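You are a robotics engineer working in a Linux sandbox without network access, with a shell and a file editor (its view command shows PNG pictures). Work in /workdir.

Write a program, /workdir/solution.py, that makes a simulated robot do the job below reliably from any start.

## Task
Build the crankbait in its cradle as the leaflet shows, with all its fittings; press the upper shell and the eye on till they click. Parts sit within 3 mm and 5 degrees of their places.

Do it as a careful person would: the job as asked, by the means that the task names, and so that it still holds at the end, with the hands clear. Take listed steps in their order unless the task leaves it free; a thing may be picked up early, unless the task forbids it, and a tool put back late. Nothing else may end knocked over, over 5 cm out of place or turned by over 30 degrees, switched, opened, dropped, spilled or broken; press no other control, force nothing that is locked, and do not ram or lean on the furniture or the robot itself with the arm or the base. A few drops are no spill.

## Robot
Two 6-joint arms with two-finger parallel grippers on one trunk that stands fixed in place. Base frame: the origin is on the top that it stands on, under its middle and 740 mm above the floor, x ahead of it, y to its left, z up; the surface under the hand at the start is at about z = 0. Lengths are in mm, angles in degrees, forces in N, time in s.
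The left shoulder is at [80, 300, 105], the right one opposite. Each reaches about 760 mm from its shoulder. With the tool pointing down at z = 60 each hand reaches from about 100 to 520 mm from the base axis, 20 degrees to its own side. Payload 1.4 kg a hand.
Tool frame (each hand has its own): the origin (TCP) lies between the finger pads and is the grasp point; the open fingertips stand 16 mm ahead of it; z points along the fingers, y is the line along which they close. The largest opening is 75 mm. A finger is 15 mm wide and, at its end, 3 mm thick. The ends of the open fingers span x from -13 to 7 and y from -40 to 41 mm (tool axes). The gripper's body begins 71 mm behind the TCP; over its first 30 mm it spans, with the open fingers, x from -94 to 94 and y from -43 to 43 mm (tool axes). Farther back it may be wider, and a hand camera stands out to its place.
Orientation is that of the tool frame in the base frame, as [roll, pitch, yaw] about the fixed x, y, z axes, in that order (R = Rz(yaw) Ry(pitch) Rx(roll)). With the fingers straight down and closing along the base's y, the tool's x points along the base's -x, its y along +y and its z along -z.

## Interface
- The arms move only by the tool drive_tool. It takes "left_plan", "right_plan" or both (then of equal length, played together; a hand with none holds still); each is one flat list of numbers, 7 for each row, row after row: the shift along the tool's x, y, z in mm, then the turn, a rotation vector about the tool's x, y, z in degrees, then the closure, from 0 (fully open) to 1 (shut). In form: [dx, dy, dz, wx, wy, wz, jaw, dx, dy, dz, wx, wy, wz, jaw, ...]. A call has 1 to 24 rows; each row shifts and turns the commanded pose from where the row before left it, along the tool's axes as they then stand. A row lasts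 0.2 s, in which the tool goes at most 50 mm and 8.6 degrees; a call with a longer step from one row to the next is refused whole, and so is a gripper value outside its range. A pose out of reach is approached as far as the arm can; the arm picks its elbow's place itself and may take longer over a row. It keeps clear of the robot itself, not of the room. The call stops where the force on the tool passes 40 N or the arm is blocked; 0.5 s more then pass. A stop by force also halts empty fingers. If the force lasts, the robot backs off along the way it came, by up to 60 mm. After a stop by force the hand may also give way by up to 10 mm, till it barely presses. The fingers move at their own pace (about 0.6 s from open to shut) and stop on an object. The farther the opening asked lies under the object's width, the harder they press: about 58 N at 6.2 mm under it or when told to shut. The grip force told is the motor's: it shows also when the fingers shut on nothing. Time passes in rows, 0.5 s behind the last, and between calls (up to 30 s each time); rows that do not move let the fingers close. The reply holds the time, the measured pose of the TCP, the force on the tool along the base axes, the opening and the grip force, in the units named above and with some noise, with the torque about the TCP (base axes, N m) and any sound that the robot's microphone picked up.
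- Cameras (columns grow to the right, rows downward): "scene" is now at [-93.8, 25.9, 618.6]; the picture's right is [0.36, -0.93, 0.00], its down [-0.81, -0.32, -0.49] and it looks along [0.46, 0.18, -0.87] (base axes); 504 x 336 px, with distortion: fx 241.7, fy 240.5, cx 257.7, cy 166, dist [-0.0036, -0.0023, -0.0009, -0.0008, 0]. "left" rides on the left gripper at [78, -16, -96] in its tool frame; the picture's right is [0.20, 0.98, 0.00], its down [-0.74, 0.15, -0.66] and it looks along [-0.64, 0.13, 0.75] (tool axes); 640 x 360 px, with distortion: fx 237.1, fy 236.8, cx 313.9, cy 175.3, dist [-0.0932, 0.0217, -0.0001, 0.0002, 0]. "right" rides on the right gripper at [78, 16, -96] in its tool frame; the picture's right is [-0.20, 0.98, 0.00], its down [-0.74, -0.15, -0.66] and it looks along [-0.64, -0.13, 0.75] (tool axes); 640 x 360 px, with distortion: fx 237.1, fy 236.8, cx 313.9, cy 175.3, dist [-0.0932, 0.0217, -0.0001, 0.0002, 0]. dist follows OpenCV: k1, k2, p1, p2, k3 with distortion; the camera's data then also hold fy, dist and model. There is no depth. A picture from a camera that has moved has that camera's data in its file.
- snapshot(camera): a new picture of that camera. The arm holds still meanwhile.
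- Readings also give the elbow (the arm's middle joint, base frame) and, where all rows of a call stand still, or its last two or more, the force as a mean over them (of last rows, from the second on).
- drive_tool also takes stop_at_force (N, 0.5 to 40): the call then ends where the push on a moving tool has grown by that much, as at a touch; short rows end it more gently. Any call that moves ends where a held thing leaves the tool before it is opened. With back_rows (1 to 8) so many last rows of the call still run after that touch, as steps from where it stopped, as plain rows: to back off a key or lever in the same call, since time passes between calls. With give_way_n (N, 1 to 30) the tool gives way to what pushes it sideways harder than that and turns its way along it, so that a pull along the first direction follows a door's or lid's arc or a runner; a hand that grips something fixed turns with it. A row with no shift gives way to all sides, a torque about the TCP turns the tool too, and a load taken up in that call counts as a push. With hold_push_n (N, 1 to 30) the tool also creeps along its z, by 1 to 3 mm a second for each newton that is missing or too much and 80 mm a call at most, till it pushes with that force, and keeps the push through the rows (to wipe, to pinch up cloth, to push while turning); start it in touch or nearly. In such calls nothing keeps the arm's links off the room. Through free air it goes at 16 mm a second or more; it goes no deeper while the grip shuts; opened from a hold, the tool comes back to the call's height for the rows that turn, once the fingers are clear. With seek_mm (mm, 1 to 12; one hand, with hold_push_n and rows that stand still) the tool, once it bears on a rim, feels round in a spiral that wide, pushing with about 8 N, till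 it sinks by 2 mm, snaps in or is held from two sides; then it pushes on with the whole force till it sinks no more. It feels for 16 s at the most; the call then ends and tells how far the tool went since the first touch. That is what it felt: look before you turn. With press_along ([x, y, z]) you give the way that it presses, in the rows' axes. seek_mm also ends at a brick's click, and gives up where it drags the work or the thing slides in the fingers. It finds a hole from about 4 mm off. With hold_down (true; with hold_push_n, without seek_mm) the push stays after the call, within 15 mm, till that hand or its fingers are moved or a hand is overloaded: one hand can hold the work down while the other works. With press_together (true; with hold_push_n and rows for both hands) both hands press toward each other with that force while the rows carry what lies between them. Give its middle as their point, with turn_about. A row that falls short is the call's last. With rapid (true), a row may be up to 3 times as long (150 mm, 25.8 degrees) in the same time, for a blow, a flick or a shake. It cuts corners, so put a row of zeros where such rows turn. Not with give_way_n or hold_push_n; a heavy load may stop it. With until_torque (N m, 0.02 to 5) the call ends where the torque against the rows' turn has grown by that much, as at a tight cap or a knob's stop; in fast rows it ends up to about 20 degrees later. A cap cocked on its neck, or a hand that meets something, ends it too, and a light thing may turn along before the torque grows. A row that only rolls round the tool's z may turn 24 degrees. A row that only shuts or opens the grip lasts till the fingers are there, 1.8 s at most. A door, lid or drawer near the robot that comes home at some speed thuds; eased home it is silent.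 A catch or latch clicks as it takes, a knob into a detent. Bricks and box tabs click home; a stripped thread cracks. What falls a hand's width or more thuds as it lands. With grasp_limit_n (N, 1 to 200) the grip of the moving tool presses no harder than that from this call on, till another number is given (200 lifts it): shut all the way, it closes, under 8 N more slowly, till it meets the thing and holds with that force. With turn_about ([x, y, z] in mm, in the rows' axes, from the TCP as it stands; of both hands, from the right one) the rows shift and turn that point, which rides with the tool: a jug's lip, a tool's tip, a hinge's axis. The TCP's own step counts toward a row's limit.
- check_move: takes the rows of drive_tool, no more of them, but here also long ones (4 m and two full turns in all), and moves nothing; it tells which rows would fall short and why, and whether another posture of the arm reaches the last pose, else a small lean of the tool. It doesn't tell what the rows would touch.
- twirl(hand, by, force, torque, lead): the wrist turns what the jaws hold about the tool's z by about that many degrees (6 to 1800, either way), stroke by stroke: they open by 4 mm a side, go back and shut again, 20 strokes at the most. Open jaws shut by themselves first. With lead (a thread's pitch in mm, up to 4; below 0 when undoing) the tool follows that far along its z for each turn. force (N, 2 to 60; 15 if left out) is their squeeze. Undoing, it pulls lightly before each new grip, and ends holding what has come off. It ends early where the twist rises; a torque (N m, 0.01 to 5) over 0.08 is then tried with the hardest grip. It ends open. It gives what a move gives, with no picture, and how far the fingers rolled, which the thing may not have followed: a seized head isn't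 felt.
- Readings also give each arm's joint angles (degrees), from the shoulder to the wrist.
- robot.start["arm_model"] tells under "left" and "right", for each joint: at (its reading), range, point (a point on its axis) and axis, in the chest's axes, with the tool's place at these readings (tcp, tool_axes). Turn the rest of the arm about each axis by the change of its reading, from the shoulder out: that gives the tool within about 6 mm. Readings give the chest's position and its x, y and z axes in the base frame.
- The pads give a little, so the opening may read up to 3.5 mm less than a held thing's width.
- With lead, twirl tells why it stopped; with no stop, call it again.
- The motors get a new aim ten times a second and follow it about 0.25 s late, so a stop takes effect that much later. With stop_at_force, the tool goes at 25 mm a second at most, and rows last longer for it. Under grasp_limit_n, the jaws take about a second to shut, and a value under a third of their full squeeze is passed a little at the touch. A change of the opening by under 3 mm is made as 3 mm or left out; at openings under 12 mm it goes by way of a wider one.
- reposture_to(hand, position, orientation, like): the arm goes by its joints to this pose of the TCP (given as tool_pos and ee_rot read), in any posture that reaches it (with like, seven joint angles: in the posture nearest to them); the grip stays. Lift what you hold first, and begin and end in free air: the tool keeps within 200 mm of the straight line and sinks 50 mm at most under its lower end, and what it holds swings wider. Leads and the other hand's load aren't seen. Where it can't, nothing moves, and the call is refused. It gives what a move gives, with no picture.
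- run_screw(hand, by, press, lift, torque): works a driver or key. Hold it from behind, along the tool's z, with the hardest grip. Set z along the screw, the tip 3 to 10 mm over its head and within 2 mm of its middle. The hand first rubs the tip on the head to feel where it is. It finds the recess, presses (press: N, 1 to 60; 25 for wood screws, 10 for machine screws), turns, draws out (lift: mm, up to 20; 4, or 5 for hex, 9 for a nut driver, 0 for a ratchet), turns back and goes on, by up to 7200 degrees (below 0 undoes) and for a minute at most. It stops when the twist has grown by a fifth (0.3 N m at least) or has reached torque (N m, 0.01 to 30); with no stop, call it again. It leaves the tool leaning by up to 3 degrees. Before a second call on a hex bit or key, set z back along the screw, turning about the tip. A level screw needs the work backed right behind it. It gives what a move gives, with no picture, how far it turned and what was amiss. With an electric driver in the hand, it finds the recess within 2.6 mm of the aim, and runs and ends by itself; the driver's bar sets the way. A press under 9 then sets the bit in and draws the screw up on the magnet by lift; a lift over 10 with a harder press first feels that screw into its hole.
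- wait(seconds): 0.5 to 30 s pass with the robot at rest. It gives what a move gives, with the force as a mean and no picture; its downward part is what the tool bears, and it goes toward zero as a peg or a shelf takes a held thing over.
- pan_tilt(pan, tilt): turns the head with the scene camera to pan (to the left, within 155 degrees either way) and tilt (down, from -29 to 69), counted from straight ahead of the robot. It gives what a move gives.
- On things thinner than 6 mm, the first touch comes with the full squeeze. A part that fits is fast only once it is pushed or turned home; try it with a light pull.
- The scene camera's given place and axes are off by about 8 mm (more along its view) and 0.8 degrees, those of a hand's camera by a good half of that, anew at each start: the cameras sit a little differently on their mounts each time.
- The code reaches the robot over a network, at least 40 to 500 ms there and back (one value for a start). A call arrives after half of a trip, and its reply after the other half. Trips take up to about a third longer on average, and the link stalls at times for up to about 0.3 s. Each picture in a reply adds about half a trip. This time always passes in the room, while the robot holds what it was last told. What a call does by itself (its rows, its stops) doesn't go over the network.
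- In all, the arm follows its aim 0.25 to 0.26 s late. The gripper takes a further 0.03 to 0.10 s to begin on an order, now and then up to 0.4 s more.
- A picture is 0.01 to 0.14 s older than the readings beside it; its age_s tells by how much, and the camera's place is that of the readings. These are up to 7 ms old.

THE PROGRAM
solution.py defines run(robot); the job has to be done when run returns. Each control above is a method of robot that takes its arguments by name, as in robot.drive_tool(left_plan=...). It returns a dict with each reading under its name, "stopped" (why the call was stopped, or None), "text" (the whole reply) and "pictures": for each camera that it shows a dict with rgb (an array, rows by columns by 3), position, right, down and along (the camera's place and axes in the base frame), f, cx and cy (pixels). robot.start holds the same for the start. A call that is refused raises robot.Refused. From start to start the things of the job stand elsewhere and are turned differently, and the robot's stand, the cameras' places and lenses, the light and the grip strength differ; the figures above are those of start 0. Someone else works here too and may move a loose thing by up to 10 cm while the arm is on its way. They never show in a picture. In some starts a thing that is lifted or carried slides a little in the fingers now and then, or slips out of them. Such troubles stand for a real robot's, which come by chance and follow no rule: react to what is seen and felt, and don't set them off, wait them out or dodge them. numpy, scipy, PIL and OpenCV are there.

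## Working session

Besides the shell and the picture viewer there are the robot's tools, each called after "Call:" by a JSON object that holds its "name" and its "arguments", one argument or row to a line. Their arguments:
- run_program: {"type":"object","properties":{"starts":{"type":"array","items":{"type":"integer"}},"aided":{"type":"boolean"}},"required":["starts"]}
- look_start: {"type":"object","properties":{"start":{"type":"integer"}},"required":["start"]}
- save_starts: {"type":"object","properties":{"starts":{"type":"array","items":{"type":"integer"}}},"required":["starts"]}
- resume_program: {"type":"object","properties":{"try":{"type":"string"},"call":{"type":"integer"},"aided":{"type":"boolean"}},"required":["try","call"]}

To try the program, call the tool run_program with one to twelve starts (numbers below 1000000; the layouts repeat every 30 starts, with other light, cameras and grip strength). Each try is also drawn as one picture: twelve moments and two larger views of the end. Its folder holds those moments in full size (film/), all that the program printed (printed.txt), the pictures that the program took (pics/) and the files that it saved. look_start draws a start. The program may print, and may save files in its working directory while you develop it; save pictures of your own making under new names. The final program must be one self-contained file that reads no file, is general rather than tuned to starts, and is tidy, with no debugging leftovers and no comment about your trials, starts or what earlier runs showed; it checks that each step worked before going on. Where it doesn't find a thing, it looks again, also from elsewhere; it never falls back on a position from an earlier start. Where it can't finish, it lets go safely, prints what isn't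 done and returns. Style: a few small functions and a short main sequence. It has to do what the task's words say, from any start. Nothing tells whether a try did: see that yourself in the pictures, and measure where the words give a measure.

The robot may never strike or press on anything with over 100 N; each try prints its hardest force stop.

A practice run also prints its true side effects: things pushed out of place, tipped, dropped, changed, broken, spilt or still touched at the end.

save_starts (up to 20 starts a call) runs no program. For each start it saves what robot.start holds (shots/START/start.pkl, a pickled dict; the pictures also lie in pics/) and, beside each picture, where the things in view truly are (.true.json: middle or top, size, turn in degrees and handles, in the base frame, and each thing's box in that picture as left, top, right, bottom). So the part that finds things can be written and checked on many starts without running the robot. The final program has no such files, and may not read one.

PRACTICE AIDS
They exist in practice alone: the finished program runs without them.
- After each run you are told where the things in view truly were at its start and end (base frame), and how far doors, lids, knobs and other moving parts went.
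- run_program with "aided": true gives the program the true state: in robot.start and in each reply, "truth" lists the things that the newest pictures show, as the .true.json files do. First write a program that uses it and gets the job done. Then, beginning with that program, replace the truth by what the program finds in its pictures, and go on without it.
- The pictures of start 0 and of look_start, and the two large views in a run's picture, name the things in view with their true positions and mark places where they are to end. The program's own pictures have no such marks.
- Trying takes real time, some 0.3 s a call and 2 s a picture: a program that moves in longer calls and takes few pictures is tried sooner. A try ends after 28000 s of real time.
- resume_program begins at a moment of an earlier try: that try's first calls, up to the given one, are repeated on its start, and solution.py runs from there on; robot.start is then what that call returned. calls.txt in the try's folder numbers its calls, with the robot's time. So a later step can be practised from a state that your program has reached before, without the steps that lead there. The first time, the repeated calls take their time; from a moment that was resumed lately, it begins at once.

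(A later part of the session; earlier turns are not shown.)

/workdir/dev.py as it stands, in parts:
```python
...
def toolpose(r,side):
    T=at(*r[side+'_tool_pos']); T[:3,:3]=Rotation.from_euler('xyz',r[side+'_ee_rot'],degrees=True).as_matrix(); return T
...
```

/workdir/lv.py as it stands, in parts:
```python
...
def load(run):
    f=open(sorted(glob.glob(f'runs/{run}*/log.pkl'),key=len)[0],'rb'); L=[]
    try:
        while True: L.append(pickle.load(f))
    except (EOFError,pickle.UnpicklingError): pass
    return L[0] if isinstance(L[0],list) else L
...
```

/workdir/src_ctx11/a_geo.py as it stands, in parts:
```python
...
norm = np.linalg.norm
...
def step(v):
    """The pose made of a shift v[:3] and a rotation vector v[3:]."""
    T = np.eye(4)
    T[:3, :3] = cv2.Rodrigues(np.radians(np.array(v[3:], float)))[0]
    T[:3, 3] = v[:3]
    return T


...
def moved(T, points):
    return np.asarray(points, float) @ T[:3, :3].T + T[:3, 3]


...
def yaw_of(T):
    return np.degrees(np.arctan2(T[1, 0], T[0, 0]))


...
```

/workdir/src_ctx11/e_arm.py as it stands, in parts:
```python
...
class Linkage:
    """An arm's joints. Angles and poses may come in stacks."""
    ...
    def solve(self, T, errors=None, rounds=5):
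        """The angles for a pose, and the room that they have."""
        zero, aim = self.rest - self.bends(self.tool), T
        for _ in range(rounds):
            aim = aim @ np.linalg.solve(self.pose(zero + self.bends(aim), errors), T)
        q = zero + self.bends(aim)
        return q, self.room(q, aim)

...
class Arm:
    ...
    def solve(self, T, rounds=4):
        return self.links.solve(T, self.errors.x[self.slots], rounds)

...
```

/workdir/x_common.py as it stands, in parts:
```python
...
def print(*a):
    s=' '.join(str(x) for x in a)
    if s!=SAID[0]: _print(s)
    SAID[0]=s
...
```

```bash
cd /workdir; python3 lv.py 024_start32 62 175 c | cut -c1-190 | head -130
```

```text
#62  view<survey<take_stock l tip [ 52.4 571.3 121. ] o25.1 F-1.7  
     #63 drive_tool left 6 t 125.5 [256.2, 558.6, 161.8] F [-1.0, 0.6, -1.1] open 25.1 0.0 
#64  view<survey<take_stock l tip [260.7 579.4 152.7] o25.1 F-1.1  
     #65 drive_tool left 21 t 133.6 [306.3, -68.7, 130.4] F [-3.7, 3.7, -0.8] open 25.1 0.1 
#66  view<landmark<take_stock l tip [334.7 -71.7 119.9] o25.1 F-0.8  
     #67 drive_tool left 18 t 157.6 [405.0, 502.1, 109.1] F [2.4, 1.7, 0.4] open 25.1 0.2 
#68 lower shell view<examine<find l tip [412.2 526.1  95.9] o25.1 F0.4  fit [428.8 514.6  27.4] y78.1 t6.8 s0.98 n482 true [424, 496, 24] y75 t8
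     #69 drive_tool left 17 t 163.2 [397.1, 479.3, 108.1] F [3.4, 1.5, 0.7] open 25.1 0.1 
#70 lower shell view<examine<find l tip [407.5 502.2  94.5] o25.1 F0.7  fit [429.2 516.   27.7] y78.2 t7.3 s0.98 n467 true [424, 496, 24] y75 t8
     #71 drive_tool left 1 t 165.1 [397.4, 479.3, 108.1] F [1.4, 0.7, -0.4] open 66.7 0.1 
     #72 drive_tool left 7 t 167.2 [416.5, 476.4, 72.5] F [-4.3, -3.2, -2.0] open 66.7 0.2 
#73 lower shell refit<pick<advance l tip [425.3 499.4  56.8] o66.7 F-2.0  fit [427.7 514.6  26.7] y78.3 t7.0 s0.97 n482 true [424, 496, 24] y75 t8
     #74 drive_tool left 13 t 170.7 [415.2, 474.0, 50.6] F [0.0, -0.9, -0.7] open 66.7 0.1 
#75 lower shell refit<pick<advance l tip [424.1 496.3  34.5] o66.7 F-0.7  fit [428.5 513.5  26.8] y78.0 t6.8 s0.97 n482 true [424, 496, 24] y75 t8
     #76 drive_tool left 6 t 172.8 [418.1, 474.6, 37.0] F [-3.6, -0.8, -0.9] open 66.7 0.0 
     #77 drive_tool left 3 t 173.9 [419.4, 475.2, 35.0] F [-0.2, 0.6, -0.2] open 66.7 0.0 
     #78 drive_tool left 1 t 175.4 [419.2, 475.6, 35.1] F [0.0, -0.5, -0.8] open 52.8 50.1 
#79 lower shell pick<advance<advance l tip [427.7 498.3  19. ] o52.8 F-0.8  
     #80 drive_tool left 7 t 177.6 [419.6, 476.9, 70.0] F [1.6, 0.0, -0.4] open 52.8 49.6 
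#81 lower shell track<pick<advance l tip [427.9 499.5  53.9] o52.8 F-0.4  fit [430.  514.2  61.6] y78.5 t6.8 s0.90 n457 true [426, 496, 59] y76 t8
     #82 drive_tool left 24 t 183.5 [344.2, 234.7, 82.7] F [2.4, -0.9, 0.8] open 52.8 49.6 
     #83 drive_tool left 3 t 184.8 [331.6, 210.5, 72.4] F [2.0, -0.2, 0.7] open 52.8 50.2 
#84 lower shell track<hover<insert l tip [348.8 221.5  56.7] o52.8 F0.7  fit [342.8 208.2  64.8] y-113.5 t0.7 s0.80 n457 true [321, 197, 61] y-116 t1
     #85 drive_tool left 4 t 187.8 [299.7, 169.8, 136.1] F [0.2, 1.4, -1.6] open 52.8 50.2 
#86 lower shell view<check_cradle<hover l tip [319.  178.8 120.7] o52.8 F-1.6 b 
     #87 drive_tool left 7 t 191.0 [245.2, -7.1, 168.4] F [0.1, 2.6, -1.6] open 52.8 50.0 
#88 lower shell view<survey<find_cradle l tip [273.6  -1.6 153.2] o52.8 F-1.6 b 
     #89 drive_tool left 3 t 194.8 [290.9, -28.8, 138.8] F [-1.8, 3.1, -3.0] open 52.8 49.2 
#90 lower shell view<survey<find_cradle l tip [317.1 -21.9 121.9] o52.8 F-3.0 b 
     #91 drive_tool left 12 t 200.5 [362.6, 373.6, 174.5] F [2.0, -1.4, 1.0] open 52.8 49.4 
#92 lower shell view<survey<find_cradle l tip [369.4 392.9 162.2] o52.8 F1.0  
     #93 drive_tool left 9 t 205.6 [398.4, 60.0, 171.3] F [-0.1, -0.8, 0.0] open 52.8 49.9 
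#94 lower shell view<survey<find_cradle l tip [423.4  76.1 156.9] o52.8 F0.0 b 
     #95 drive_tool left 13 t 211.5 [449.4, 483.0, 172.1] F [-1.4, -0.1, -2.2] open 52.8 49.7 
#96 lower shell view<survey<find_cradle l tip [448.5 510.4 161.4] o52.8 F-2.2  
     #97 drive_tool left 23 t 218.7 [168.0, 70.0, 167.8] F [1.7, 0.2, -1.9] open 52.8 49.6 
#98 lower shell view<survey<find_cradle l tip [188.4  63.6 154.2] o52.8 F-1.9 b 
     #99 drive_tool left 5 t 223.8 [238.2, 189.1, 109.6] F [-1.3, 1.1, -1.4] open 52.8 49.5 
#100 lower shell view<survey<find_cradle l tip [258.1 193.3  94.4] o52.8 F-1.4  
     #101 drive_tool left 21 t 232.0 [111.4, 553.6, 168.5] F [0.4, 0.7, -1.6] open 52.8 49.6 
#102 lower shell view<survey<find_cradle l tip [104.8 567.8 157.4] o52.8 F-1.6  
     #103 drive_tool left 24 t 239.4 [298.2, 462.2, 153.5] F [-2.6, -0.9, -1.5] open 52.8 50.2 
     #104 drive_tool left 23 t 244.5 [481.6, 142.9, 168.3] F [-3.5, 3.0, -1.5] open 52.8 50.2 
#105 lower shell view<survey<find_cradle l tip [502.2 166.4 155.6] o52.8 F-1.5  
     #106 drive_tool left 4 t 248.1 [355.8, 168.3, 143.4] F [2.4, -2.2, 0.4] open 52.8 50.0 
#107 lower shell view<landmark<find_cradle l tip [372.8 182.1 128.9] o52.8 F0.4 b 
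     #108 drive_tool left 24 t 257.2 [304.0, 390.4, 541.3] F [0.2, -2.0, 2.2] open 52.8 50.6 
     #109 drive_tool right 24 t 262.8 [359.5, -337.5, 159.2] F [0.3, 0.3, 1.8] open 25.1 0.2 
#110 lower shell view<survey<find_cradle r tip [ 363.8 -325.3  149.3] o25.1 F1.8  
     #111 drive_tool right 18 t 269.3 [417.8, -329.6, 193.4] F [-2.4, 0.3, -1.9] open 25.1 0.0 
#112 lower shell view<survey<find_cradle r tip [ 424.1 -310.5  182.1] o25.1 F-1.9  
     #113 drive_tool right 24 t 277.4 [221.8, -88.9, 166.7] F [0.7, 0.0, 0.0] open 25.1 0.0 
     #114 drive_tool right 1 t 278.2 [210.5, -84.7, 164.5] F [0.4, 1.1, 0.7] open 25.1 0.0 
#115 lower shell view<survey<find_cradle r tip [195.3 -67.9 149.2] o25.1 F0.7 c 
     #116 drive_tool right 5 t 282.7 [291.3, 57.9, 103.4] F [0.7, 3.3, 1.1] open 25.1 0.1 
#117 lower shell view<landmark<find_cradle r tip [266.1  76.5  88.8] o25.1 F1.1 cb 
     #118 drive_tool right 24 t 291.0 [374.5, -362.5, 482.3] F [0.0, 0.4, -4.1] open 25.1 0.1 
     #119 drive_tool right 3 t 292.2 [308.1, -392.5, 539.7] F [-0.4, 1.7, -3.6] open 25.1 0.0 
     #120 drive_tool left 21 t 297.1 [334.3, 203.9, 70.9] F [1.8, 0.5, -0.2] open 52.8 49.5 
#121 lower shell track<hover<insert l tip [344.9 222.5  56.7] o52.8 F-0.2  fit [338.9 209.2  64.9] y-112.9 t1.8 s0.79 n457 true [324, 190, 60] y-117 t2
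     #122 drive_tool left 4 t 301.6 [300.5, 166.5, 134.4] F [1.2, -0.5, -1.2] open 52.8 49.7 
#123 lower shell view<check_cradle<hover l tip [314.7 184.7 119.4] o52.8 F-1.2 b 
     #124 drive_tool left 6 t 305.6 [281.1, -31.8, 138.2] F [-0.9, 4.3, -2.7] open 52.8 49.9 
#125 lower shell view<survey<find_cradle l tip [308.8 -16.2 121.8] o52.8 F-2.7 b 
     #126 drive_tool left 5 t 312.6 [323.6, 120.3, 174.8] F [0.3, -0.1, 0.1] open 52.8 49.6 
#127 lower shell view<survey<find_cradle l tip [341.  139.1 160.4] o52.8 F0.1 b 
     #128 drive_tool left 24 t 322.5 [320.3, 384.8, 513.8] F [0.6, -0.8, -1.3] open 52.8 50.2 
     #129 drive_tool left 1 t 323.3 [304.6, 390.9, 538.5] F [1.7, -2.7, 1.9] open 52.8 50.2 
     #130 drive_tool right 24 t 328.9 [256.8, -151.3, 206.5] F [2.4, 0.1, 1.5] open 25.1 0.0 
     #131 drive_tool right 3 t 330.2 [230.7, -141.6, 178.7] F [0.0, 2.7, 1.7] open 25.1 0.0 
#132 lower shell view<survey<find_cradle r tip [ 220.  -125.6  167.9] o25.1 F1.7 cb 
     #133 drive_tool right 7 t 335.5 [291.3, 56.6, 103.2] F [-1.3, -4.2, -0.4] open 25.1 0.2 
#134 lower shell view<landmark<find_cradle r tip [266.3  74.6  88.7] o25.1 F-0.4 cb 
     #135 drive_tool right 24 t 344.3 [376.0, -364.1, 484.3] F [-1.2, 0.7, -3.3] open 25.1 0.0 
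     #136 drive_tool right 3 t 345.5 [309.0, -392.0, 543.9] F [0.6, 1.5, -3.8] open 25.1 0.1 
     #137 drive_tool left 21 t 350.5 [337.7, 202.7, 71.4] F [0.0, 1.0, 1.0] open 52.8 49.9 
#138 lower shell track<hover<insert l tip [347.3 221.   57.6] o52.8 F1.0  fit [341.5 207.7  65.6] y-112.4 t1.4 s0.76 n457 true [328, 188, 60] y-116 t2
     #139 drive_tool left 4 t 354.5 [302.8, 164.8, 134.8] F [0.0, -0.1, -2.1] open 52.8 50.1 
#140 lower shell view<check_cradle<hover l tip [316.1 183.6 119.6] o52.8 F-2.1 b 
     #141 drive_tool left 6 t 358.5 [281.4, -35.5, 135.8] F [-1.1, 3.8, -1.4] open 52.8 49.4 
#142 lower shell view<survey<find_cradle l tip [308.3 -18.7 119.3] o52.8 F-1.4 b 
     #143 drive_tool left 5 t 364.5 [323.7, 119.9, 177.9] F [0.9, -2.5, 0.6] open 52.8 49.6 
#144 lower shell view<survey<find_cradle l tip [340.4 139.5 163.7] o52.8 F0.6 b 
     #145 drive_tool left 24 t 374.6 [322.6, 381.8, 514.0] F [-0.3, 0.5, -2.6] open 52.8 49.8 
     #146 drive_tool left 1 t 375.3 [305.7, 387.4, 539.1] F [0.4, -0.5, -2.1] open 52.8 49.7 
     #147 drive_tool right 24 t 380.9 [253.0, -156.1, 205.2] F [0.6, 1.5, 2.4] open 25.1 0.1 
     #148 drive_tool right 3 t 382.1 [227.8, -145.7, 178.6] F [0.0, 1.6, 0.9] open 25.1 0.0 
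#149 lower shell view<survey<find_cradle r tip [ 217.8 -129.4  167.8] o25.1 F0.9 cb 
     #150 drive_tool right 7 t 388.7 [290.3, 55.5, 102.9] F [-1.3, -4.1, -1.0] open 25.1 0.1 
#151 lower shell view<landmark<find_cradle r tip [265.8  72.7  88. ] o25.1 F-1.0 c 
     #152 drive_tool right 24 t 398.3 [373.2, -365.0, 480.6] F [-0.2, 1.8, 0.2] open 25.1 0.0 
     #153 drive_tool right 3 t 399.5 [308.3, -392.6, 536.2] F [0.5, 1.5, -1.5] open 25.1 0.0 
     #154 drive_tool left 21 t 404.6 [337.9, 205.9, 71.4] F [0.9, -0.2, 0.9] open 52.8 49.6 
#155 lower shell track<hover<insert l tip [347.  223.7  57.7] o52.8 F0.9  fit [341.2 210.4  65.7] y-112.6 t1.6 s0.79 n457 true [328, 191, 61] y-116 t2
     #156 drive_tool left 4 t 409.8 [304.9, 168.7, 136.3] F [0.1, 1.2, -1.4] open 52.8 49.9 
#157 lower shell view<check_cradle<hover l tip [316.7 187.2 121. ] o52.8 F-1.4 b 
     #158 drive_tool left 6 t 414.6 [283.2, -32.9, 139.0] F [-0.9, 4.0, -1.4] open 52.8 50.0 
#159 lower shell view<survey<find_cradle l tip [308.8 -16.4 122.4] o52.8 F-1.4 b 
     #160 drive_tool left 5 t 422.3 [325.2, 121.0, 177.6] F [0.6, -3.0, 0.8] open 52.8 49.6 
#161 lower shell view<survey<find_cradle l tip [340.9 140.2 163.1] o52.8 F0.8 b 
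     #162 drive_tool left 24 t 432.9 [320.3, 385.8, 515.2] F [0.2, -1.6, -3.2] open 52.8 49.5 
     #163 drive_tool left 1 t 433.7 [307.0, 387.9, 538.2] F [-0.9, -1.1, -3.8] open 52.8 50.3 
     #164 drive_tool right 24 t 439.5 [256.4, -151.2, 207.4] F [2.2, 0.1, 0.8] open 25.1 0.0 
     #165 drive_tool right 3 t 440.7 [229.6, -141.2, 179.4] F [1.4, -0.6, 0.6] open 25.1 0.0 
#166 lower shell view<survey<find_cradle r tip [ 219.4 -125.   168.2] o25.1 F0.6 cb 
     #167 drive_tool right 7 t 447.5 [296.1, 53.4, 104.8] F [-1.3, -3.7, 0.0] open 25.1 0.1 
#168 lower shell view<landmark<find_cradle r tip [271.1  71.1  90.3] o25.1 F0.0 cb 
     #169 drive_tool right 24 t 457.6 [374.1, -363.6, 485.0] F [0.5, 1.8, -0.7] open 25.1 0.1 
     #170 drive_tool right 3 t 458.8 [304.9, -394.4, 536.3] F [0.4, 1.1, -3.5] open 25.1 0.0 
     #171 drive_tool left 21 t 463.9 [336.3, 202.2, 69.1] F [-0.1, 0.3, 0.3] open 52.8 49.2 
#172 lower shell track<hover<insert l tip [345.1 220.7  55.5] o52.8 F0.3  fit [339.3 207.4  63.6] y-112.8 t1.2 s0.78 n457 true [326, 188, 58] y-116 t1
     #173 drive_tool left 4 t 468.1 [304.0, 166.0, 134.8] F [-1.5, 2.2, -1.9] open 52.8 49.6 
#174 lower shell view<check_cradle<hover l tip [316.1 184.3 120.1] o52.8 F-1.9 b 
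     #175 drive_tool left 6 t 473.1 [280.6, -35.9, 140.2] F [-0.6, 4.2, -2.3] open 52.8 49.6 
```

```bash
cd /workdir; cat > r6.py <<'EOF'
from lv import *
L=load(sys.argv[1]); a,b=int(sys.argv[2]),int(sys.argv[3])
for e in L:
    if e['kind']=='look' and a<=e['n']<=b:
        s=''
        for k,n in(('cradle','lure cradle'),('board','lure fittings board')):
            t=[t for t in e['truth'] if t['name']==n]
            if k in e['T']:
                T=e['T'][k]; s+=' %s %s y%.1f'%(k,moved(T,[12*(k=='cradle'),0,0])[:2].round(1),yaw_of(T))
            if t: s+=' true %s y%d'%(t[0]['centre'][:2],t[0]['yaw'])
        print('#%d'%e['n'],e['where'][:24],e['side'][0],e['tool'][:3,3].round(),''.join(x[0] for x in e['seen']),s,[(f[0][0][:2],round(float(f[2]),2),f[3]) for f in e['fits'] if f[0] and f[0][0] in('CRADLE','BOARD')][:6])
EOF
python3 r6.py 024_start32 0 125 | cut -c1-250
```

```text
#15 view<survey<find_cradle l [347.  26. 180.]   true [316.0, 188.0] y-117 true [323.0, -130.0] y-89 [('CR', 0.42, 247)]
#17 view<survey<find_cradle l [290. 203. 177.]   true [316.0, 188.0] y-117 true [323.0, -130.0] y-89 [('CR', 0.97, 521)]
#19 view<landmark<find_cradl l [305. 211. 141.]   true [316.0, 188.0] y-117 true [323.0, -130.0] y-89 [('CR', 0.97, 471), ('CR', 0.97, 471)]
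#21 view<get_bearings<assemb l [297. 242. 181.] c  cradle [319.5 182.3] y-118.9 true [316.0, 188.0] y-117 true [323.0, -130.0] y-89 []
#23 view<get_bearings<assemb l [303. 150. 107.] c  cradle [322.9 181.7] y-118.5 true [316.0, 188.0] y-117 true [323.0, -130.0] y-89 []
#25 view<get_bearings<assemb l [336. 231.  98.]   cradle [322.9 181.7] y-118.5 true [366.0, 181.0] y-117 true [323.0, -130.0] y-89 []
#28 view<get_bearings<assemb r [236. 120. 175.] c  cradle [336.3 191.8] y-115.4 true [366.0, 181.0] y-117 true [323.0, -130.0] y-89 []
#30 view<get_bearings<assemb r [360. 156.  80.] c  cradle [339.8 196.3] y-114.1 true [366.0, 181.0] y-117 true [323.0, -130.0] y-89 []
#32 view<get_bearings<assemb r [300. 107.  86.] c  cradle [339.8 196.5] y-114.3 true [366.0, 181.0] y-117 true [323.0, -130.0] y-89 []
#34 view<survey<take_stock r [ 316. -293.  177.]   cradle [339.8 196.5] y-114.3 true [366.0, 181.0] y-117 true [323.0, -130.0] y-89 []
#36 view<survey<take_stock r [ 395. -298.  197.]   cradle [339.8 196.5] y-114.3 true [366.0, 181.0] y-117 true [323.0, -130.0] y-89 []
#38 view<survey<take_stock r [457. -12. 139.]   cradle [339.8 196.5] y-114.3 true [366.0, 181.0] y-117 true [323.0, -130.0] y-89 []
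#40 view<survey<take_stock r [186. -62. 166.] c  cradle [339.8 196.5] y-114.2 true [366.0, 181.0] y-117 true [323.0, -130.0] y-89 []
#43 view<survey<take_stock r [ 307. -311.  195.]   cradle [339.8 196.5] y-114.2 true [366.0, 181.0] y-117 true [323.0, -130.0] y-89 []
#45 view<survey<take_stock r [ 510. -305.  173.]   cradle [339.8 196.5] y-114.2 true [366.0, 181.0] y-117 true [323.0, -130.0] y-89 []
#47 view<survey<take_stock r [ 191. -313.  175.]   cradle [339.8 196.5] y-114.2 true [366.0, 181.0] y-117 true [323.0, -130.0] y-89 []
#49 view<survey<take_stock r [ 428. -314.  170.]   cradle [339.8 196.5] y-114.2 true [366.0, 181.0] y-117 true [323.0, -130.0] y-89 []
#51 view<survey<take_stock r [ 253. -317.  171.]   cradle [339.8 196.5] y-114.2 true [366.0, 181.0] y-117 true [323.0, -130.0] y-89 []
#53 view<survey<take_stock r [ 421. -174.  162.]   cradle [339.8 196.5] y-114.2 true [366.0, 181.0] y-117 true [323.0, -130.0] y-89 []
#55 view<survey<take_stock r [170. -54. 177.] c  cradle [339.8 197.2] y-114.3 true [366.0, 181.0] y-117 true [323.0, -130.0] y-89 []
#58 view<survey<take_stock l [154. 514. 172.]   cradle [339.8 197.2] y-114.3 true [366.0, 181.0] y-117 []
#60 view<survey<take_stock l [394. 439. 154.]   cradle [339.8 197.2] y-114.3 true [366.0, 181.0] y-117 []
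#62 view<survey<take_stock l [ 47. 570. 136.]   cradle [339.8 197.2] y-114.3 true [366.0, 181.0] y-117 []
#64 view<survey<take_stock l [252. 580. 166.]   cradle [339.8 197.2] y-114.3 true [366.0, 181.0] y-117 []
#66 view<landmark<take_stock l [339. -64. 133.]   cradle [339.8 197.2] y-114.3 true [366.0, 181.0] y-117 true [323.0, -130.0] y-89 [('BO', 0.99, 327), ('BO', 0.99, 327)]
#68 view<examine<find l [407. 529. 111.]   cradle [338.  197.9] y-114.1 true [366.0, 181.0] y-117 board [ 357.2 -122.2] y-86.4 []
#70 view<examine<find l [404. 500. 110.]   cradle [338.  197.9] y-114.1 true [366.0, 181.0] y-117 board [ 357.2 -122.2] y-86.4 []
#73 refit<pick<advance l [424. 501.  73.]   cradle [338.  197.9] y-114.1 true [366.0, 181.0] y-117 board [ 357.2 -122.2] y-86.4 []
#75 refit<pick<advance l [422. 498.  50.]   cradle [338.  197.9] y-114.1 true [366.0, 181.0] y-117 board [ 357.2 -122.2] y-86.4 []
#79 pick<advance<advance l [426. 500.  35.]   cradle [338.  197.9] y-114.1 true [366.0, 181.0] y-117 board [ 357.2 -122.2] y-86.4 []
#81 track<pick<advance l [426. 501.  70.]   cradle [338.  197.9] y-114.1 true [366.0, 181.0] y-117 board [ 357.2 -122.2] y-86.4 []
#84 track<hover<insert l [348. 221.  73.]   cradle [338.  197.9] y-114.1 true [366.0, 181.0] y-117 board [ 357.2 -122.2] y-86.4 true [323.0, -130.0] y-89 []
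#86 view<check_cradle<hover l [316. 175. 136.] b  cradle [336.4 198.7] y-114.0 true [366.0, 181.0] y-117 board [ 358.6 -118.9] y-86.1 true [323.0, -130.0] y-89 []
#88 view<survey<find_cradle l [265.  -2. 167.] b  cradle [335.4 198.5] y-113.9 true [366.0, 181.0] y-117 board [ 357.8 -118.4] y-86.0 true [323.0, -130.0] y-89 [('CR', 0.16, 424), ('CR', 0.15, 539)]
#90 view<survey<find_cradle l [312. -23. 137.] b  cradle [335.4 198.5] y-113.9 true [366.0, 181.0] y-117 board [ 357.8 -118.6] y-85.8 true [323.0, -130.0] y-89 [('CR', 0.15, 482), ('CR', 0.14, 515)]
#92 view<survey<find_cradle l [367. 386. 177.]   cradle [335.4 198.5] y-113.9 true [366.0, 181.0] y-117 board [ 357.8 -118.6] y-85.8 [('CR', 0.13, 539), ('CR', 0.27, 158)]
#94 view<survey<find_cradle l [416.  72. 170.] b  cradle [335.1 198.7] y-113.8 true [366.0, 181.0] y-117 board [ 357.6 -118. ] y-85.8 true [323.0, -130.0] y-89 [('CR', 0.49, 398), ('CR', 0.13, 508)]
#96 view<survey<find_cradle l [448. 502. 175.]   cradle [335.1 198.7] y-113.8 true [366.0, 181.0] y-117 board [ 357.6 -118. ] y-85.8 [('CR', 0.12, 454)]
#98 view<survey<find_cradle l [193.  71. 168.] b  cradle [335.1 198.6] y-113.8 true [366.0, 181.0] y-117 board [ 357.1 -117.9] y-85.9 true [323.0, -130.0] y-89 [('CR', 0.19, 304), ('CR', 0.16, 422)]
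#100 view<survey<find_cradle l [260. 196. 110.]   cradle [335.1 198.6] y-113.8 true [366.0, 181.0] y-117 board [ 357.1 -117.9] y-85.9 true [323.0, -130.0] y-89 [('CR', 0.55, 340), ('CR', 0.13, 375)]
#102 view<survey<find_cradle l [ 99. 564. 172.]   cradle [335.1 198.6] y-113.8 true [366.0, 181.0] y-117 board [ 357.1 -117.9] y-85.9 [('CR', 0.25, 493)]
#105 view<survey<find_cradle l [496. 160. 169.]   cradle [335.1 198.6] y-113.8 true [366.0, 181.0] y-117 board [ 357.1 -117.9] y-85.9 true [323.0, -130.0] y-89 [('CR', 0.99, 333), ('CR', 0.11, 415)]
#107 view<landmark<find_cradl l [369. 178. 144.] b  cradle [335.1 198.5] y-113.8 true [366.0, 181.0] y-117 board [ 357.1 -117.9] y-85.8 true [323.0, -130.0] y-89 [('CR', 0.12, 542), ('CR', 0.16, 431)]
#110 view<survey<find_cradle r [ 359. -318.  163.]   cradle [335.1 198.5] y-113.8 true [366.0, 181.0] y-117 board [ 357.1 -117.9] y-85.8 true [323.0, -130.0] y-89 [('CR', 0.09, 479), ('CR', 0.08, 494)]
#112 view<survey<find_cradle r [ 420. -310.  198.]   cradle [335.1 198.5] y-113.8 true [366.0, 181.0] y-117 board [ 357.1 -117.9] y-85.8 true [323.0, -130.0] y-89 [('CR', 0.07, 396), ('CR', 0.16, 527)]
#115 view<survey<find_cradle r [188. -68. 164.] c  cradle [335.1 198.8] y-113.6 true [366.0, 181.0] y-117 board [ 357.2 -117.8] y-85.8 true [323.0, -130.0] y-89 [('CR', 0.98, 431)]
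#117 view<landmark<find_cradl r [257.  76. 102.] cb  cradle [331.6 199.2] y-113.2 true [366.0, 181.0] y-117 board [ 359.9 -108.5] y-84.8 true [323.0, -130.0] y-89 [('CR', 0.98, 534), ('CR', 0.98, 534)]
#121 track<hover<insert l [344. 222.  73.]   cradle [331.4 199.2] y-113.2 true [366.0, 181.0] y-117 board [ 359.7 -108.3] y-84.9 true [323.0, -130.0] y-89 []
#123 view<check_cradle<hover l [311. 181. 135.] b  cradle [331.4 199.1] y-113.2 true [366.0, 181.0] y-117 board [ 359.7 -108.4] y-84.9 true [323.0, -130.0] y-89 []
#125 view<survey<find_cradle l [304. -17. 137.] b  cradle [331.5 199. ] y-113.2 true [366.0, 181.0] y-117 board [ 359.8 -108.5] y-84.9 true [323.0, -130.0] y-89 [('CR', 0.14, 496), ('CR', 0.16, 541)]
```

```bash
cd /workdir; python3 lv.py 024_start30 511 535 c | cut -c1-200 | head -40; python3 lv.py 024_start30 513 530 fq
```

```text
#511 fin view<seated<g l tip [349.7  65.6  80.1] o54.8 F1.4 c fit [332.   97.4  21.6] y-47.0 t1.6 s0.87 n371 true [358, 81, 22] y-46 t0
  >> seated True
     #512 drive_tool left 13 t 1528.5 [371.3, 523.2, 94.9] F [2.0, 2.1, 0.6] open 54.8 0.0 
#513 upper shell view<examine<find l tip [374.5 516.4  84.6] o54.8 F0.6 c fit [405.4 494.2  16.2] y57.2 t4.3 s0.90 n354 true [409, 503, 23] y58 t5
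     #514 drive_tool left 13 t 1535.8 [378.6, 476.8, 100.9] F [-0.8, -0.3, -1.2] open 54.8 0.1 
#515 upper shell view<examine<find l tip [381.  472.3  87.7] o54.8 F-1.2  fit [407.6 494.5  16.9] y57.1 t4.9 s0.92 n357 true [409, 503, 23] y58 t5
     #516 drive_tool left 1 t 1539.1 [379.1, 476.5, 101.2] F [-0.1, -0.2, -0.5] open 66.7 0.1 
     #517 drive_tool left 4 t 1541.4 [383.7, 492.5, 64.9] F [-4.3, -2.0, -1.1] open 66.7 0.1 
#518 upper shell refit<pick<advance l tip [385.7 485.1  52.6] o66.7 F-1.1  fit [406.5 495.1  16.7] y57.2 t5.3 s0.93 n355 true [409, 503, 23] y58 t5
     #519 drive_tool left 13 t 1546.4 [383.7, 493.8, 45.8] F [0.2, 0.0, 1.6] open 66.7 0.1 
     #520 drive_tool left 13 t 1550.1 [388.0, 486.4, 45.0] F [0.5, 0.7, 0.3] open 66.7 0.5 
     #521 drive_tool left 12 t 1553.7 [389.5, 485.0, 43.1] F [-0.6, -1.6, 0.4] open 66.9 0.4 
#522 upper shell refit<pick<advance l tip [391.8 476.8  31.1] o66.9 F0.4  fit [409.2 489.4  20.9] y56.3 t17.9 s0.73 n347 true [413, 494, 29] y58 t20
     #523 drive_tool left 6 t 1557.0 [396.8, 476.4, 39.3] F [-4.1, -2.3, 3.7] open 66.7 0.0 
     #524 drive_tool left 4 t 1558.9 [397.3, 476.3, 39.3] F [0.4, 0.2, 5.8] open 66.7 0.1 
     #525 drive_tool left 4 t 1560.8 [397.4, 476.2, 39.2] F [1.8, -0.1, 5.8] open 66.7 0.1 
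     #526 drive_tool left 1 t 1563.7 [405.4, 475.8, 33.0] F [-0.2, -1.5, 2.6] open 13.4 36.8 
     #527 drive_tool left 2 t 1565.2 [405.2, 474.9, 33.1] F [5.0, 1.0, 7.1] open 13.4 36.5 
     #528 drive_tool left 5 t 1567.5 [396.1, 470.0, 40.5] F [-4.2, -2.5, -1.4] open 25.5 0.6 
     #529 drive_tool left 4 t 1569.4 [391.3, 467.1, 36.9] F [-1.2, -0.2, -0.6] open 25.5 0.1 
     #530 drive_tool left 14 t 1574.5 [383.2, 508.8, 110.9] F [0.2, 0.5, 1.8] open 25.3 0.1 
#531 upper shell view<examine<find l tip [386.2 501.7 101.5] o25.3 F1.8 c fit [409.4 489.3   0. ] y50.3 t0.0 s0.00 n0 true [455, 473, 15] y68 t166
     #532 drive_tool left 19 t 1584.5 [371.6, 491.6, 105.7] F [-1.5, -0.6, -0.3] open 25.3 0.0 
#533 upper shell view<examine<find l tip [374.7 482.3  93.4] o25.3 F-0.3  fit [443.9 455.1  15.6] y62.3 t13.9 s0.11 n302 true [455, 473, 15] y68 t166
     #534 drive_tool left 13 t 1595.5 [364.1, 41.7, 166.7] F [0.4, 0.2, 0.1] open 25.3 0.0 
#535 upper shell view<survey<take_stock l tip [356.8  33.2 156.2] o25.3 F0.1 cb 
```

View /workdir/v/a.png

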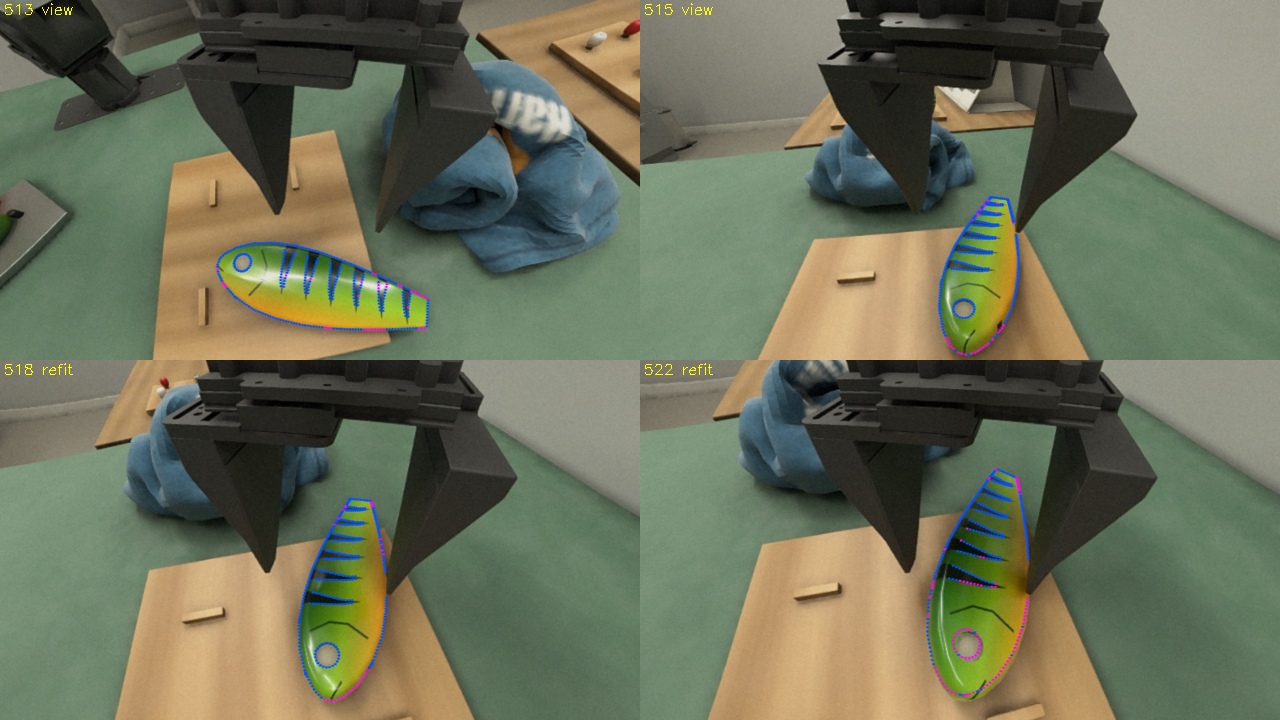

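```bash
cd /workdir; cat > r7.py <<'EOF'
"""aim vs q, and where the commanded pose has got to by summing the rows"""
from lv import *
L=load(sys.argv[1]); a,b=int(sys.argv[2]),int(sys.argv[3]); S=L[0]['start']
links={s:Linkage(S['arm_model'][s],S['chest position']) for s in('left','right')}
cmd={s:toolpose(S,s) for s in links}
for e in L:
    if e['kind']=='drive_tool':
        side='left' if 'left_plan' in e['kw'] else 'right'; r=e['r']
        for row in np.array(e['kw'][side+'_plan']).reshape(-1,7): cmd[side]=cmd[side]@step(row[:6])
        T=toolpose(r,side); halted=r['stopped'] or 'out of reach' in r['text']
        if a<=e['n']<=b:
            qc=links[side].solve(cmd[side])[0]; q=links[side].solve(T)[0]
            print('#',e['n'],side[0],e['where'],'cmd',cmd[side][:3,3].round(1),'read-cmd',(T-cmd[side])[:3,3].round(1),'qc',qc.round(1),'dq',(q-qc).round(1),[l[:150] for l in r['text'].split('\n') if not l.startswith(('left_','right_','chest','head','clock','hardest','stops so')) and 'allow a turn' not in l])
        if halted: cmd[side]=T
    if e['kind']=='look' and a<=e['n']<=b: print('   look',e['n'],e['where'],'q-aim',(e['q']-e['aim']).round(1))
EOF
python3 r7.py 024_start30 496 530 | cut -c1-330
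```

```text
# 496 l move<rise cmd [ 316.9 -167.3   78.3] read-cmd [-8.3 -6.  -2.1] qc [ 59.7  43.7  57.1  51.5  77.4 -31. ] dq [ 0.7  0.5 -0.3 -0.2 -0.9  1.4] []
   look 497 track<pick<advance q-aim [-0.1  0.2 -0.1 -0.5 -0.   0. ]
# 498 l swing<travel cmd [383.1  71.1  74.3] read-cmd [-12.4  -6.6  -4.8] qc [ 36.2  10.2 107.7  31.7  89.1 -11.4] dq [ 1.1  0.3  0.2  1.2 -1.4  1.3] []
   look 499 track<hover<insert q-aim [ 0.4  0.   0.3  0.9 -0.3  0. ]
# 500 l wiggle<settle cmd [381.4  71.7  52.4] read-cmd [-10.9  -3.6  -4.9] qc [ 32.4   4.8 123.8  10.9  80.4  -9.9] dq [ 1.1 -0.4  1.2  0.   0.   1.8] []
# 501 l wiggle<settle cmd [384.7  68.1  55.7] read-cmd [-11.1  -3.2  -5. ] qc [ 32.3   5.3 122.8  11.   79.6 -10.3] dq [ 1.  -0.4  1.2  0.2 -0.2  1.8] []
   look 502 track<watch<line_up q-aim [ 0.1 -0.1  0.2 -0.1 -0.   0. ]
# 503 l bear<hook_in cmd [378.2  88.6  30.3] read-cmd [ -2.5 -20.5   5.8] qc [ 35.4  13.2 113.4  26.8  90.7 -13.3] dq [ 1.2 -0.9  0.7 -3.2 -2.9  2.5] []
   look 504 track<watch<hook_in q-aim [ 0.3 -0.6 -0.3 -3.4 -2.7  0.8]
# 505 l release<insert cmd [385.6  70.9  40.1] read-cmd [-10.8  -5.2  -4. ] qc [ 35.7  12.6 113.1  23.4  88.  -12.5] dq [ 1.1 -0.2  0.9  0.1 -0.6  1.9] []
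# 506 l set_jaws<release cmd [385.6  70.9  40.1] read-cmd [-10.6  -4.8  -4.1] qc [ 35.7  12.6 113.1  23.4  88.  -12.5] dq [ 1.  -0.2  1.   0.  -0.6  1.8] []
# 507 l move<rise cmd [384.8  69.6  76.3] read-cmd [-9.5 -3.  -3.6] qc [ 35.7  10.1 107.5  31.5  87.6 -12.5] dq [ 0.9 -0.3  0.8  0.4 -0.2  1.7] []
# 508 l swing<travel cmd [370.6  84.9 102.5] read-cmd [-7.7 -3.2 -0.2] qc [ 36.7  28.2  73.8  72.4  91.6 -11.5] dq [ 0.2 -0.6  0.9  0.1 -1.9  0.6] []
   look 509 view<seated<g q-aim [-0.7 -0.3 -0.1 -0.2 -1.8 -1.2]
# 510 l swing<travel cmd [363.6  74.9 101.4] read-cmd [-7.6 -7.7 -4.8] qc [ 36.2  24.   79.4  77.5 103.9  92.9] dq [ 0.7  0.7  0.2  0.2 -2.   0.4] []
   look 511 view<seated<g q-aim [-0.2  0.9 -0.7  0.  -1.8 -1.2]
# 512 l swing<travel cmd [384.8 525.5 105.6] read-cmd [-13.5  -2.3 -10.7] qc [-46.3  20.1  88.6  67.   77.3 101. ] dq [-0.7 -0.2  2.1  0.5  1.4 -1.1] []
   look 513 view<examine<find q-aim [-1.6  0.1  1.2  0.3  1.6 -2.6]
# 514 l swing<travel cmd [392.5 481.7 115.9] read-cmd [-13.9  -4.9 -15. ] qc [-26.   16.8  87.   60.1 103.6  29.5] dq [-0.6 -0.1  3.1  0.2 -0.7  0.4] []
   look 515 view<examine<find q-aim [-1.4  0.3  2.   0.1 -0.4 -1.3]
# 516 l set_jaws<pick cmd [392.5 481.7 115.9] read-cmd [-13.4  -5.2 -14.7] qc [-26.   16.8  87.   60.1 103.6  29.5] dq [-0.4 -0.1  3.1  0.2 -0.4  0.5] []
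# 517 l swing<travel cmd [396.1 497.7  69.6] read-cmd [-12.4  -5.2  -4.7] qc [-33.1  40.2  63.5  79.2  89.2  20.8] dq [-0.  -2.5  5.3 -1.8  0.9  0.6] []
   look 518 refit<pick<advance q-aim [-1.  -2.2  4.3 -2.   1.1 -1.2]
# 519 l wiggle<settle cmd [395.  498.5  51.4] read-cmd [-11.3  -4.7  -5.6] qc [-33.5  40.2  67.6  75.1  88.6  20.5] dq [-0.4 -1.6  4.3 -1.4 -0.2  0. ] []
# 520 l wiggle<settle cmd [397.9 490.7  49. ] read-cmd [-9.9 -4.3 -4. ] qc [-32.4  41.3  66.7  76.3  88.6  21.7] dq [-0.3 -1.6  3.8 -1.2 -0.1  0.1] []
# 521 l wiggle<settle cmd [398.  490.2  48.6] read-cmd [-8.5 -5.2 -5.5] qc [-32.4  41.3  66.7  76.3  88.6  21.8] dq [-0.3 -1.5  4.  -1.6 -0.6  0.1] []
   look 522 refit<pick<advance q-aim [-0.  -0.2  2.2 -0.3 -0.1 -0.2]
# 523 l move<descend cmd [411.  484.8  33.1] read-cmd [-14.2  -8.4   6.2] qc [-24.3  53.3  51.2  87.7 105.7  29.8] dq [-0.2 -4.3  6.6 -1.4 -1.2 -0.3] []
# 524 l move<descend cmd [409.8 484.3  32.2] read-cmd [-12.5  -8.    7.1] qc [-24.3  53.3  51.5  87.7 105.7  29.8] dq [-0.2 -3.9  5.6 -0.9 -1.2  0.1] []
# 525 l move<descend cmd [408.7 483.8  31.2] read-cmd [-11.3  -7.6   8. ] qc [-24.3  53.3  51.8  87.7 105.7  29.8] dq [-0.2 -3.9  5.3 -0.9 -1.1  0. ] []
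# 526 l set_jaws<pick cmd [408.7 483.8  31.2] read-cmd [-3.3 -8.   1.8] qc [-24.3  53.3  51.8  87.7 105.7  29.8] dq [ 0.2 -3.7  5.7 -3.2 -1.4  0.4] []
# 527 l release<pick cmd [405.9 476.2  32. ] read-cmd [-0.7 -1.3  1.1] qc [-23.9  51.1  55.5  86.  104.8  29.9] dq [-0.2 -3.2  4.6 -3.6 -0.6  0.3] []
# 528 l move<rise cmd [406.3 475.6  49.9] read-cmd [-10.2  -5.6  -9.4] qc [-23.8  49.2  54.4  87.7 104.6  29.8] dq [-0.1 -1.5  5.3 -2.2 -0.4  0.3] []
# 529 l move<rise cmd [401.4 472.5  46.7] read-cmd [-10.1  -5.4  -9.8] qc [-23.6  49.   55.9  87.7 104.8  29.8] dq [-0.1 -1.3  5.2 -2.2 -0.5  0.2] []
# 530 l swing<travel cmd [395.2 512.9 114.2] read-cmd [-12.   -4.1  -3.3] qc [-44.1  28.1  75.2  78.3  77.1  87.9] dq [-0.3 -1.9  3.2 -0.4  1.2 -0.6] []
```

```bash
cd /workdir; cat > r8.py <<'EOF'
"""where the commanded pose silently parts from the sum of the rows"""
from lv import *
for run in sys.argv[1:]:
    L=load(run); S=L[0]['start']
    links={s:Linkage(S['arm_model'][s],S['chest position']) for s in('left','right')}
    cmd={s:toolpose(S,s) for s in links}; last={s:np.zeros(3) for s in links}; since={s:[] for s in links}; out=[]
    for e in L:
        if e['kind']=='drive_tool':
            side='left' if 'left_plan' in e['kw'] else 'right'; r=e['r']
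            for row in np.array(e['kw'][side+'_plan']).reshape(-1,7): cmd[side]=cmd[side]@step(row[:6])
            T=toolpose(r,side); halted=r['stopped'] or 'out of reach' in r['text']
            if halted: cmd[side]=T; since[side].append('HALT%d'%e['n'])
            if e['where'].startswith(('bear','set_jaws<pick','move<desc','wiggle<work')): since[side].append(e['where'].split('<')[0][:4]+str(e['n']))
            if e['where'].startswith('wiggle<settle'):
                d=(T-cmd[side])[:3,3]
                if norm(d-last[side])>3.5: out.append('#%d %s %s %s %s'%(e['n'],side[0],e['tag'],d.round(),' '.join(since[side][-4:])))
                last[side]=d; since[side]=[]
    print(run,'end',last['left'].round(),last['right'].round()); print('\n'.join('   '+o for o in out[:14])); del L
EOF
python3 r8.py $(ls runs | grep -E '^024_start(30|35|37|41|51|59)') | cut -c1-200
```

```text
024_start30 end [-8. -5. -6.] [ 7. -6. -9.]
   #64 l lower shell [-5. -5. -3.] set_61
   #103 r weight 1 [ 3. -9. -6.] HALT39 set_99
   #197 r weight 2 [ 3. -8. -4.] HALT149 HALT150 HALT151 set_194
   #209 r weight 2 [ 8. -9. -9.] move201 move202 set_203
   #239 r rattle 1 [ 5. -8. -4.] wigg213 wigg215 set_235
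   #250 r rattle 1 [ 7. -9. -7.] move241 move242 set_243
   #253 r rattle 1 [  8.  -8. -11.] 
   #286 r rattle 2 [ 3. -7. -5.] wigg266 wigg268 set_283
   #297 r rattle 2 [ 7. -8. -7.] move289 move290 set_291
   #318 l hanger 1 [-10.  -5.  -5.] wigg84 wigg86 set_314
   #356 l hanger 2 [-11.  -5.  -2.] move347 move348 move349 set_350
   #396 l lip [-10.  -5.   2.] bear359 set_392
   #474 l lip [-12.  -5.  -2.] move467 set_468
024_start35 end [-0. -0. -3.] [-1. -1. -1.]

024_start37 end [-5.  3. -6.] [-1.  0. -2.]
   #129 r weight 2 [-1.  1. -1.] wigg109 wigg111 set_126
   #166 r rattle 1 [ 0. -0. -1.] wigg146 wigg148 set_163
   #175 r rattle 1 [-0. -0. -7.] move168 set_169
   #176 r rattle 1 [ 0.  0. -2.] 
   #262 l hanger 1 [-4.  4. -2.] wigg219 wigg221 set_258
   #350 r hanger 2 [ 1. -1.  0.] 
   #351 r hanger 2 [-0. -1. -3.] 
   #369 r hanger 2 [-1.  0.  1.] bear363
   #370 r hanger 2 [ 1. -1. -4.] 
   #374 r hanger 2 [-2. -0. -3.] 
024_start41 end [-11.   6.  -7.] [-0.  4. -1.]
   #314 l hanger 2 [-9.  8. -8.] bear257 set_310
   #330 l hanger 2 [-9.  7. -2.] move318 set_319 set_327
   #331 l hanger 2 [-10.   6.  -6.] 
024_start51 end [-2. -1.  0.] [-1. -1.  0.]
   #131 r weight 1 [-1. -0. -0.] wigg110 wigg112 set_128
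   #140 r weight 1 [-1. -1. -4.] move133 set_134
   #164 r weight 2 [-0. -1. -0.] wigg143 wigg145 set_160
   #173 r weight 2 [-0. -1. -4.] move166 set_167
   #207 r weight 2 [ 0. -1.  1.] wigg201
024_start59 end [-2.  2. -4.] [ 2. -2. -2.]
   #174 r weight 2 [ 1. -1. -3.] set_171
   #188 r weight 2 [ 0. -1. -0.] 
   #191 r weight 2 [ 0. -0. -5.] 
   #454 r fin [ 1. -1. -1.] wigg198 wigg200 set_450
   #507 l upper shell [-5.  3. -2.] bear491 set_504
   #508 l upper shell [-3.  2. -4.] 
   #520 l upper shell [ 0.  2. -3.] move511 move512 set_513
   #588 r eye [ 2. -1. -1.] 
```

```bash
cd /workdir; grep -n "reposture" *.py src_ctx*/*.py runs/*/solution.py | cut -c1-260 | head; grep -l reposture runs/*/calls.txt | head; grep -h -A3 reposture runs/02[01]*/calls.txt | cut -c1-300 | head -20; python3 r7.py 024_start30 0 64 | grep " l " | cut -c1-260
```

```text
x7.py:17:        r=robot.reposture_to(hand='left',position=robot.last['left_tool_pos'],orientation=robot.last['left_ee_rot'],like=robot.last['left_joint angles']); print(r['text'][:200],r['clock']-t,r['left_tool_pos']); arm.read(r); arm.aim=q
runs/020_start9/solution.py:1724:        r=robot.reposture_to(hand='left',position=robot.last['left_tool_pos'],orientation=robot.last['left_ee_rot'],like=robot.last['left_joint angles']); print(r['text'][:200],r['clock']-t,r['left_tool_pos']); arm.read(r); arm
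runs/020_start9/calls.txt
17 56.8 s reposture_to
18 60.2 s drive_tool
# 1 l set_jaws<calibrate cmd [397.3 294.  116.2] read-cmd [ 0.  -0.3 -0.1] qc [ 0.5 25.  76.  79.5 89.1  0.6] dq [ 0. -0.  0. -0. -0.  0.] []
# 3 l set_jaws<calibrate cmd [397.3 294.  116.2] read-cmd [ 0.  -0.4 -0.1] qc [ 0.5 25.  76.  79.5 89.1  0.6] dq [ 0.1 -0.   0.  -0.  -0.   0.1] []
# 5 l set_jaws<calibrate cmd [397.3 294.  116.2] read-cmd [ 0.  -0.4 -0.1] qc [ 0.5 25.  76.  79.5 89.1  0.6] dq [ 0.1  0.   0.  -0.   0.  -0. ] []
# 14 l swing<travel cmd [349.7  20.5 179.4] read-cmd [0.4 2.7 5.4] qc [ 29.3  18.9  77.   78.1  67.8 105.5] dq [-0.3 -0.5 -0.6  0.7  0.3 -0.2] []
# 16 l swing<travel cmd [322.4 161.  144.4] read-cmd [-0.6 -4.6  0.6] qc [ 10.7   4.2 100.   77.   74.   85.5] dq [ 0.5  0.5 -0.3  0.3 -0.8  0.8] []
# 18 l swing<travel cmd [291.9 200.4 180.7] read-cmd [ 1.5 -0.8 -1.1] qc [ -3.8 -17.5 116.   74.9  62.5 102.8] dq [ 0.5  1.1 -0.8  0.4  0.5 -0.4] []
# 20 l swing<travel cmd [277.5 108.4 110.7] read-cmd [-2.3  4.1 -0.8] qc [ 45.1   3.9 102.8  73.3 111.   89.1] dq [-0.7 -0.7  0.9  0.  -0.7 -0.1] []
# 22 l swing<travel cmd [313.4 183.4  94.5] read-cmd [-1.2 -0.1  1.7] qc [  0.9   7.9 112.6  67.8  63.   71.9] dq [ 0.3 -0.6 -0.1  0.4  0.7  0.5] []
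# 24 l swing<park cmd [305.6 389.4 544.1] read-cmd [ 3.  -1.6 -4.3] qc [-20. -20.  55.  55.  90.   0.] dq [ 0.6  0.8 -0.8  1.3  0.2  0.5] []
# 46 l swing<travel cmd [226.5 502.5 178. ] read-cmd [-2.4 -2.6  0.7] qc [-72.  -14.8 111.6  75.7  70.2 107.4] dq [ 0.2 -0.7 -0.   0.5  1.  -0.6] []
# 48 l swing<travel cmd [369.1 440.6 153.8] read-cmd [-7.1 -3.1 -1.5] qc [-41.4  10.2  92.7  75.9  69.6  91.6] dq [-0.2 -1.2  1.6  0.3  0.5  0.4] []
# 50 l swing<travel cmd [509.4 435.1 126.9] read-cmd [-8.  -3.6  0.1] qc [-28.5  35.5  63.5  74.9  70.3 105.3] dq [-0.2 -1.6  2.5 -0.1 -0.4 -0.5] []
# 52 l swing<travel cmd [ 54.3 549.3 138.8] read-cmd [-1.2  2.4  1.4] qc [-110.1   -5.   109.5   77.3   76.9   82.4] dq [-0.1  0.5 -0.7  0.1 -0.1 -0.2] []
# 54 l swing<travel cmd [405.1 -24.1 129. ] read-cmd [-6.3  0.2  0.4] qc [ 29.8  31.6  72.3  66.   64.1 108.8] dq [ 0.3 -0.7  1.   0.3 -0.1  0. ] []
# 55 l swing<travel cmd [383.6 -54.2 127.4] read-cmd [-4.9 -1.   2.6] qc [ 34.2  32.8  71.1  65.6  63.7 109.7] dq [ 0.5 -0.8  0.6  0.2  0.2  0.5] []
# 57 l swing<travel cmd [209.7 508.5 109.2] read-cmd [-4.6  0.  -2.3] qc [-70.4   6.3 105.2  76.4  78.4  61.3] dq [-1.   0.3  0.4  0.1 -0.1 -0.8] []
# 59 l swing<travel cmd [200.2 476.7 113.2] read-cmd [-2.5 -5.4 -0.3] qc [-50.6 -18.1 122.1  58.1  85.6 -22. ] dq [ 0.1 -0.2  0.   1.3 -0.2  0.9] []
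# 61 l set_jaws<pick cmd [200.2 476.7 113.2] read-cmd [-2.7 -5.1 -1.1] qc [-50.6 -18.1 122.1  58.1  85.6 -22. ] dq [-0.  -0.1  0.2  1.1 -0.3  0.4] []
# 62 l swing<travel cmd [209.9 494.9  66. ] read-cmd [-2.2 -6.2 -1.8] qc [-42.6   6.  113.1  65.   94.1 -43.9] dq [ 0.2 -0.7  1.2 -0.1 -0.6  0.9] []
# 64 l wiggle<settle cmd [210.7 495.9  49.5] read-cmd [-4.7 -4.6 -2.5] qc [-42.5   6.8 116.   60.7  94.2 -44. ] dq [ 0.  -0.6  1.4 -0.2 -0.  -0. ] []
```

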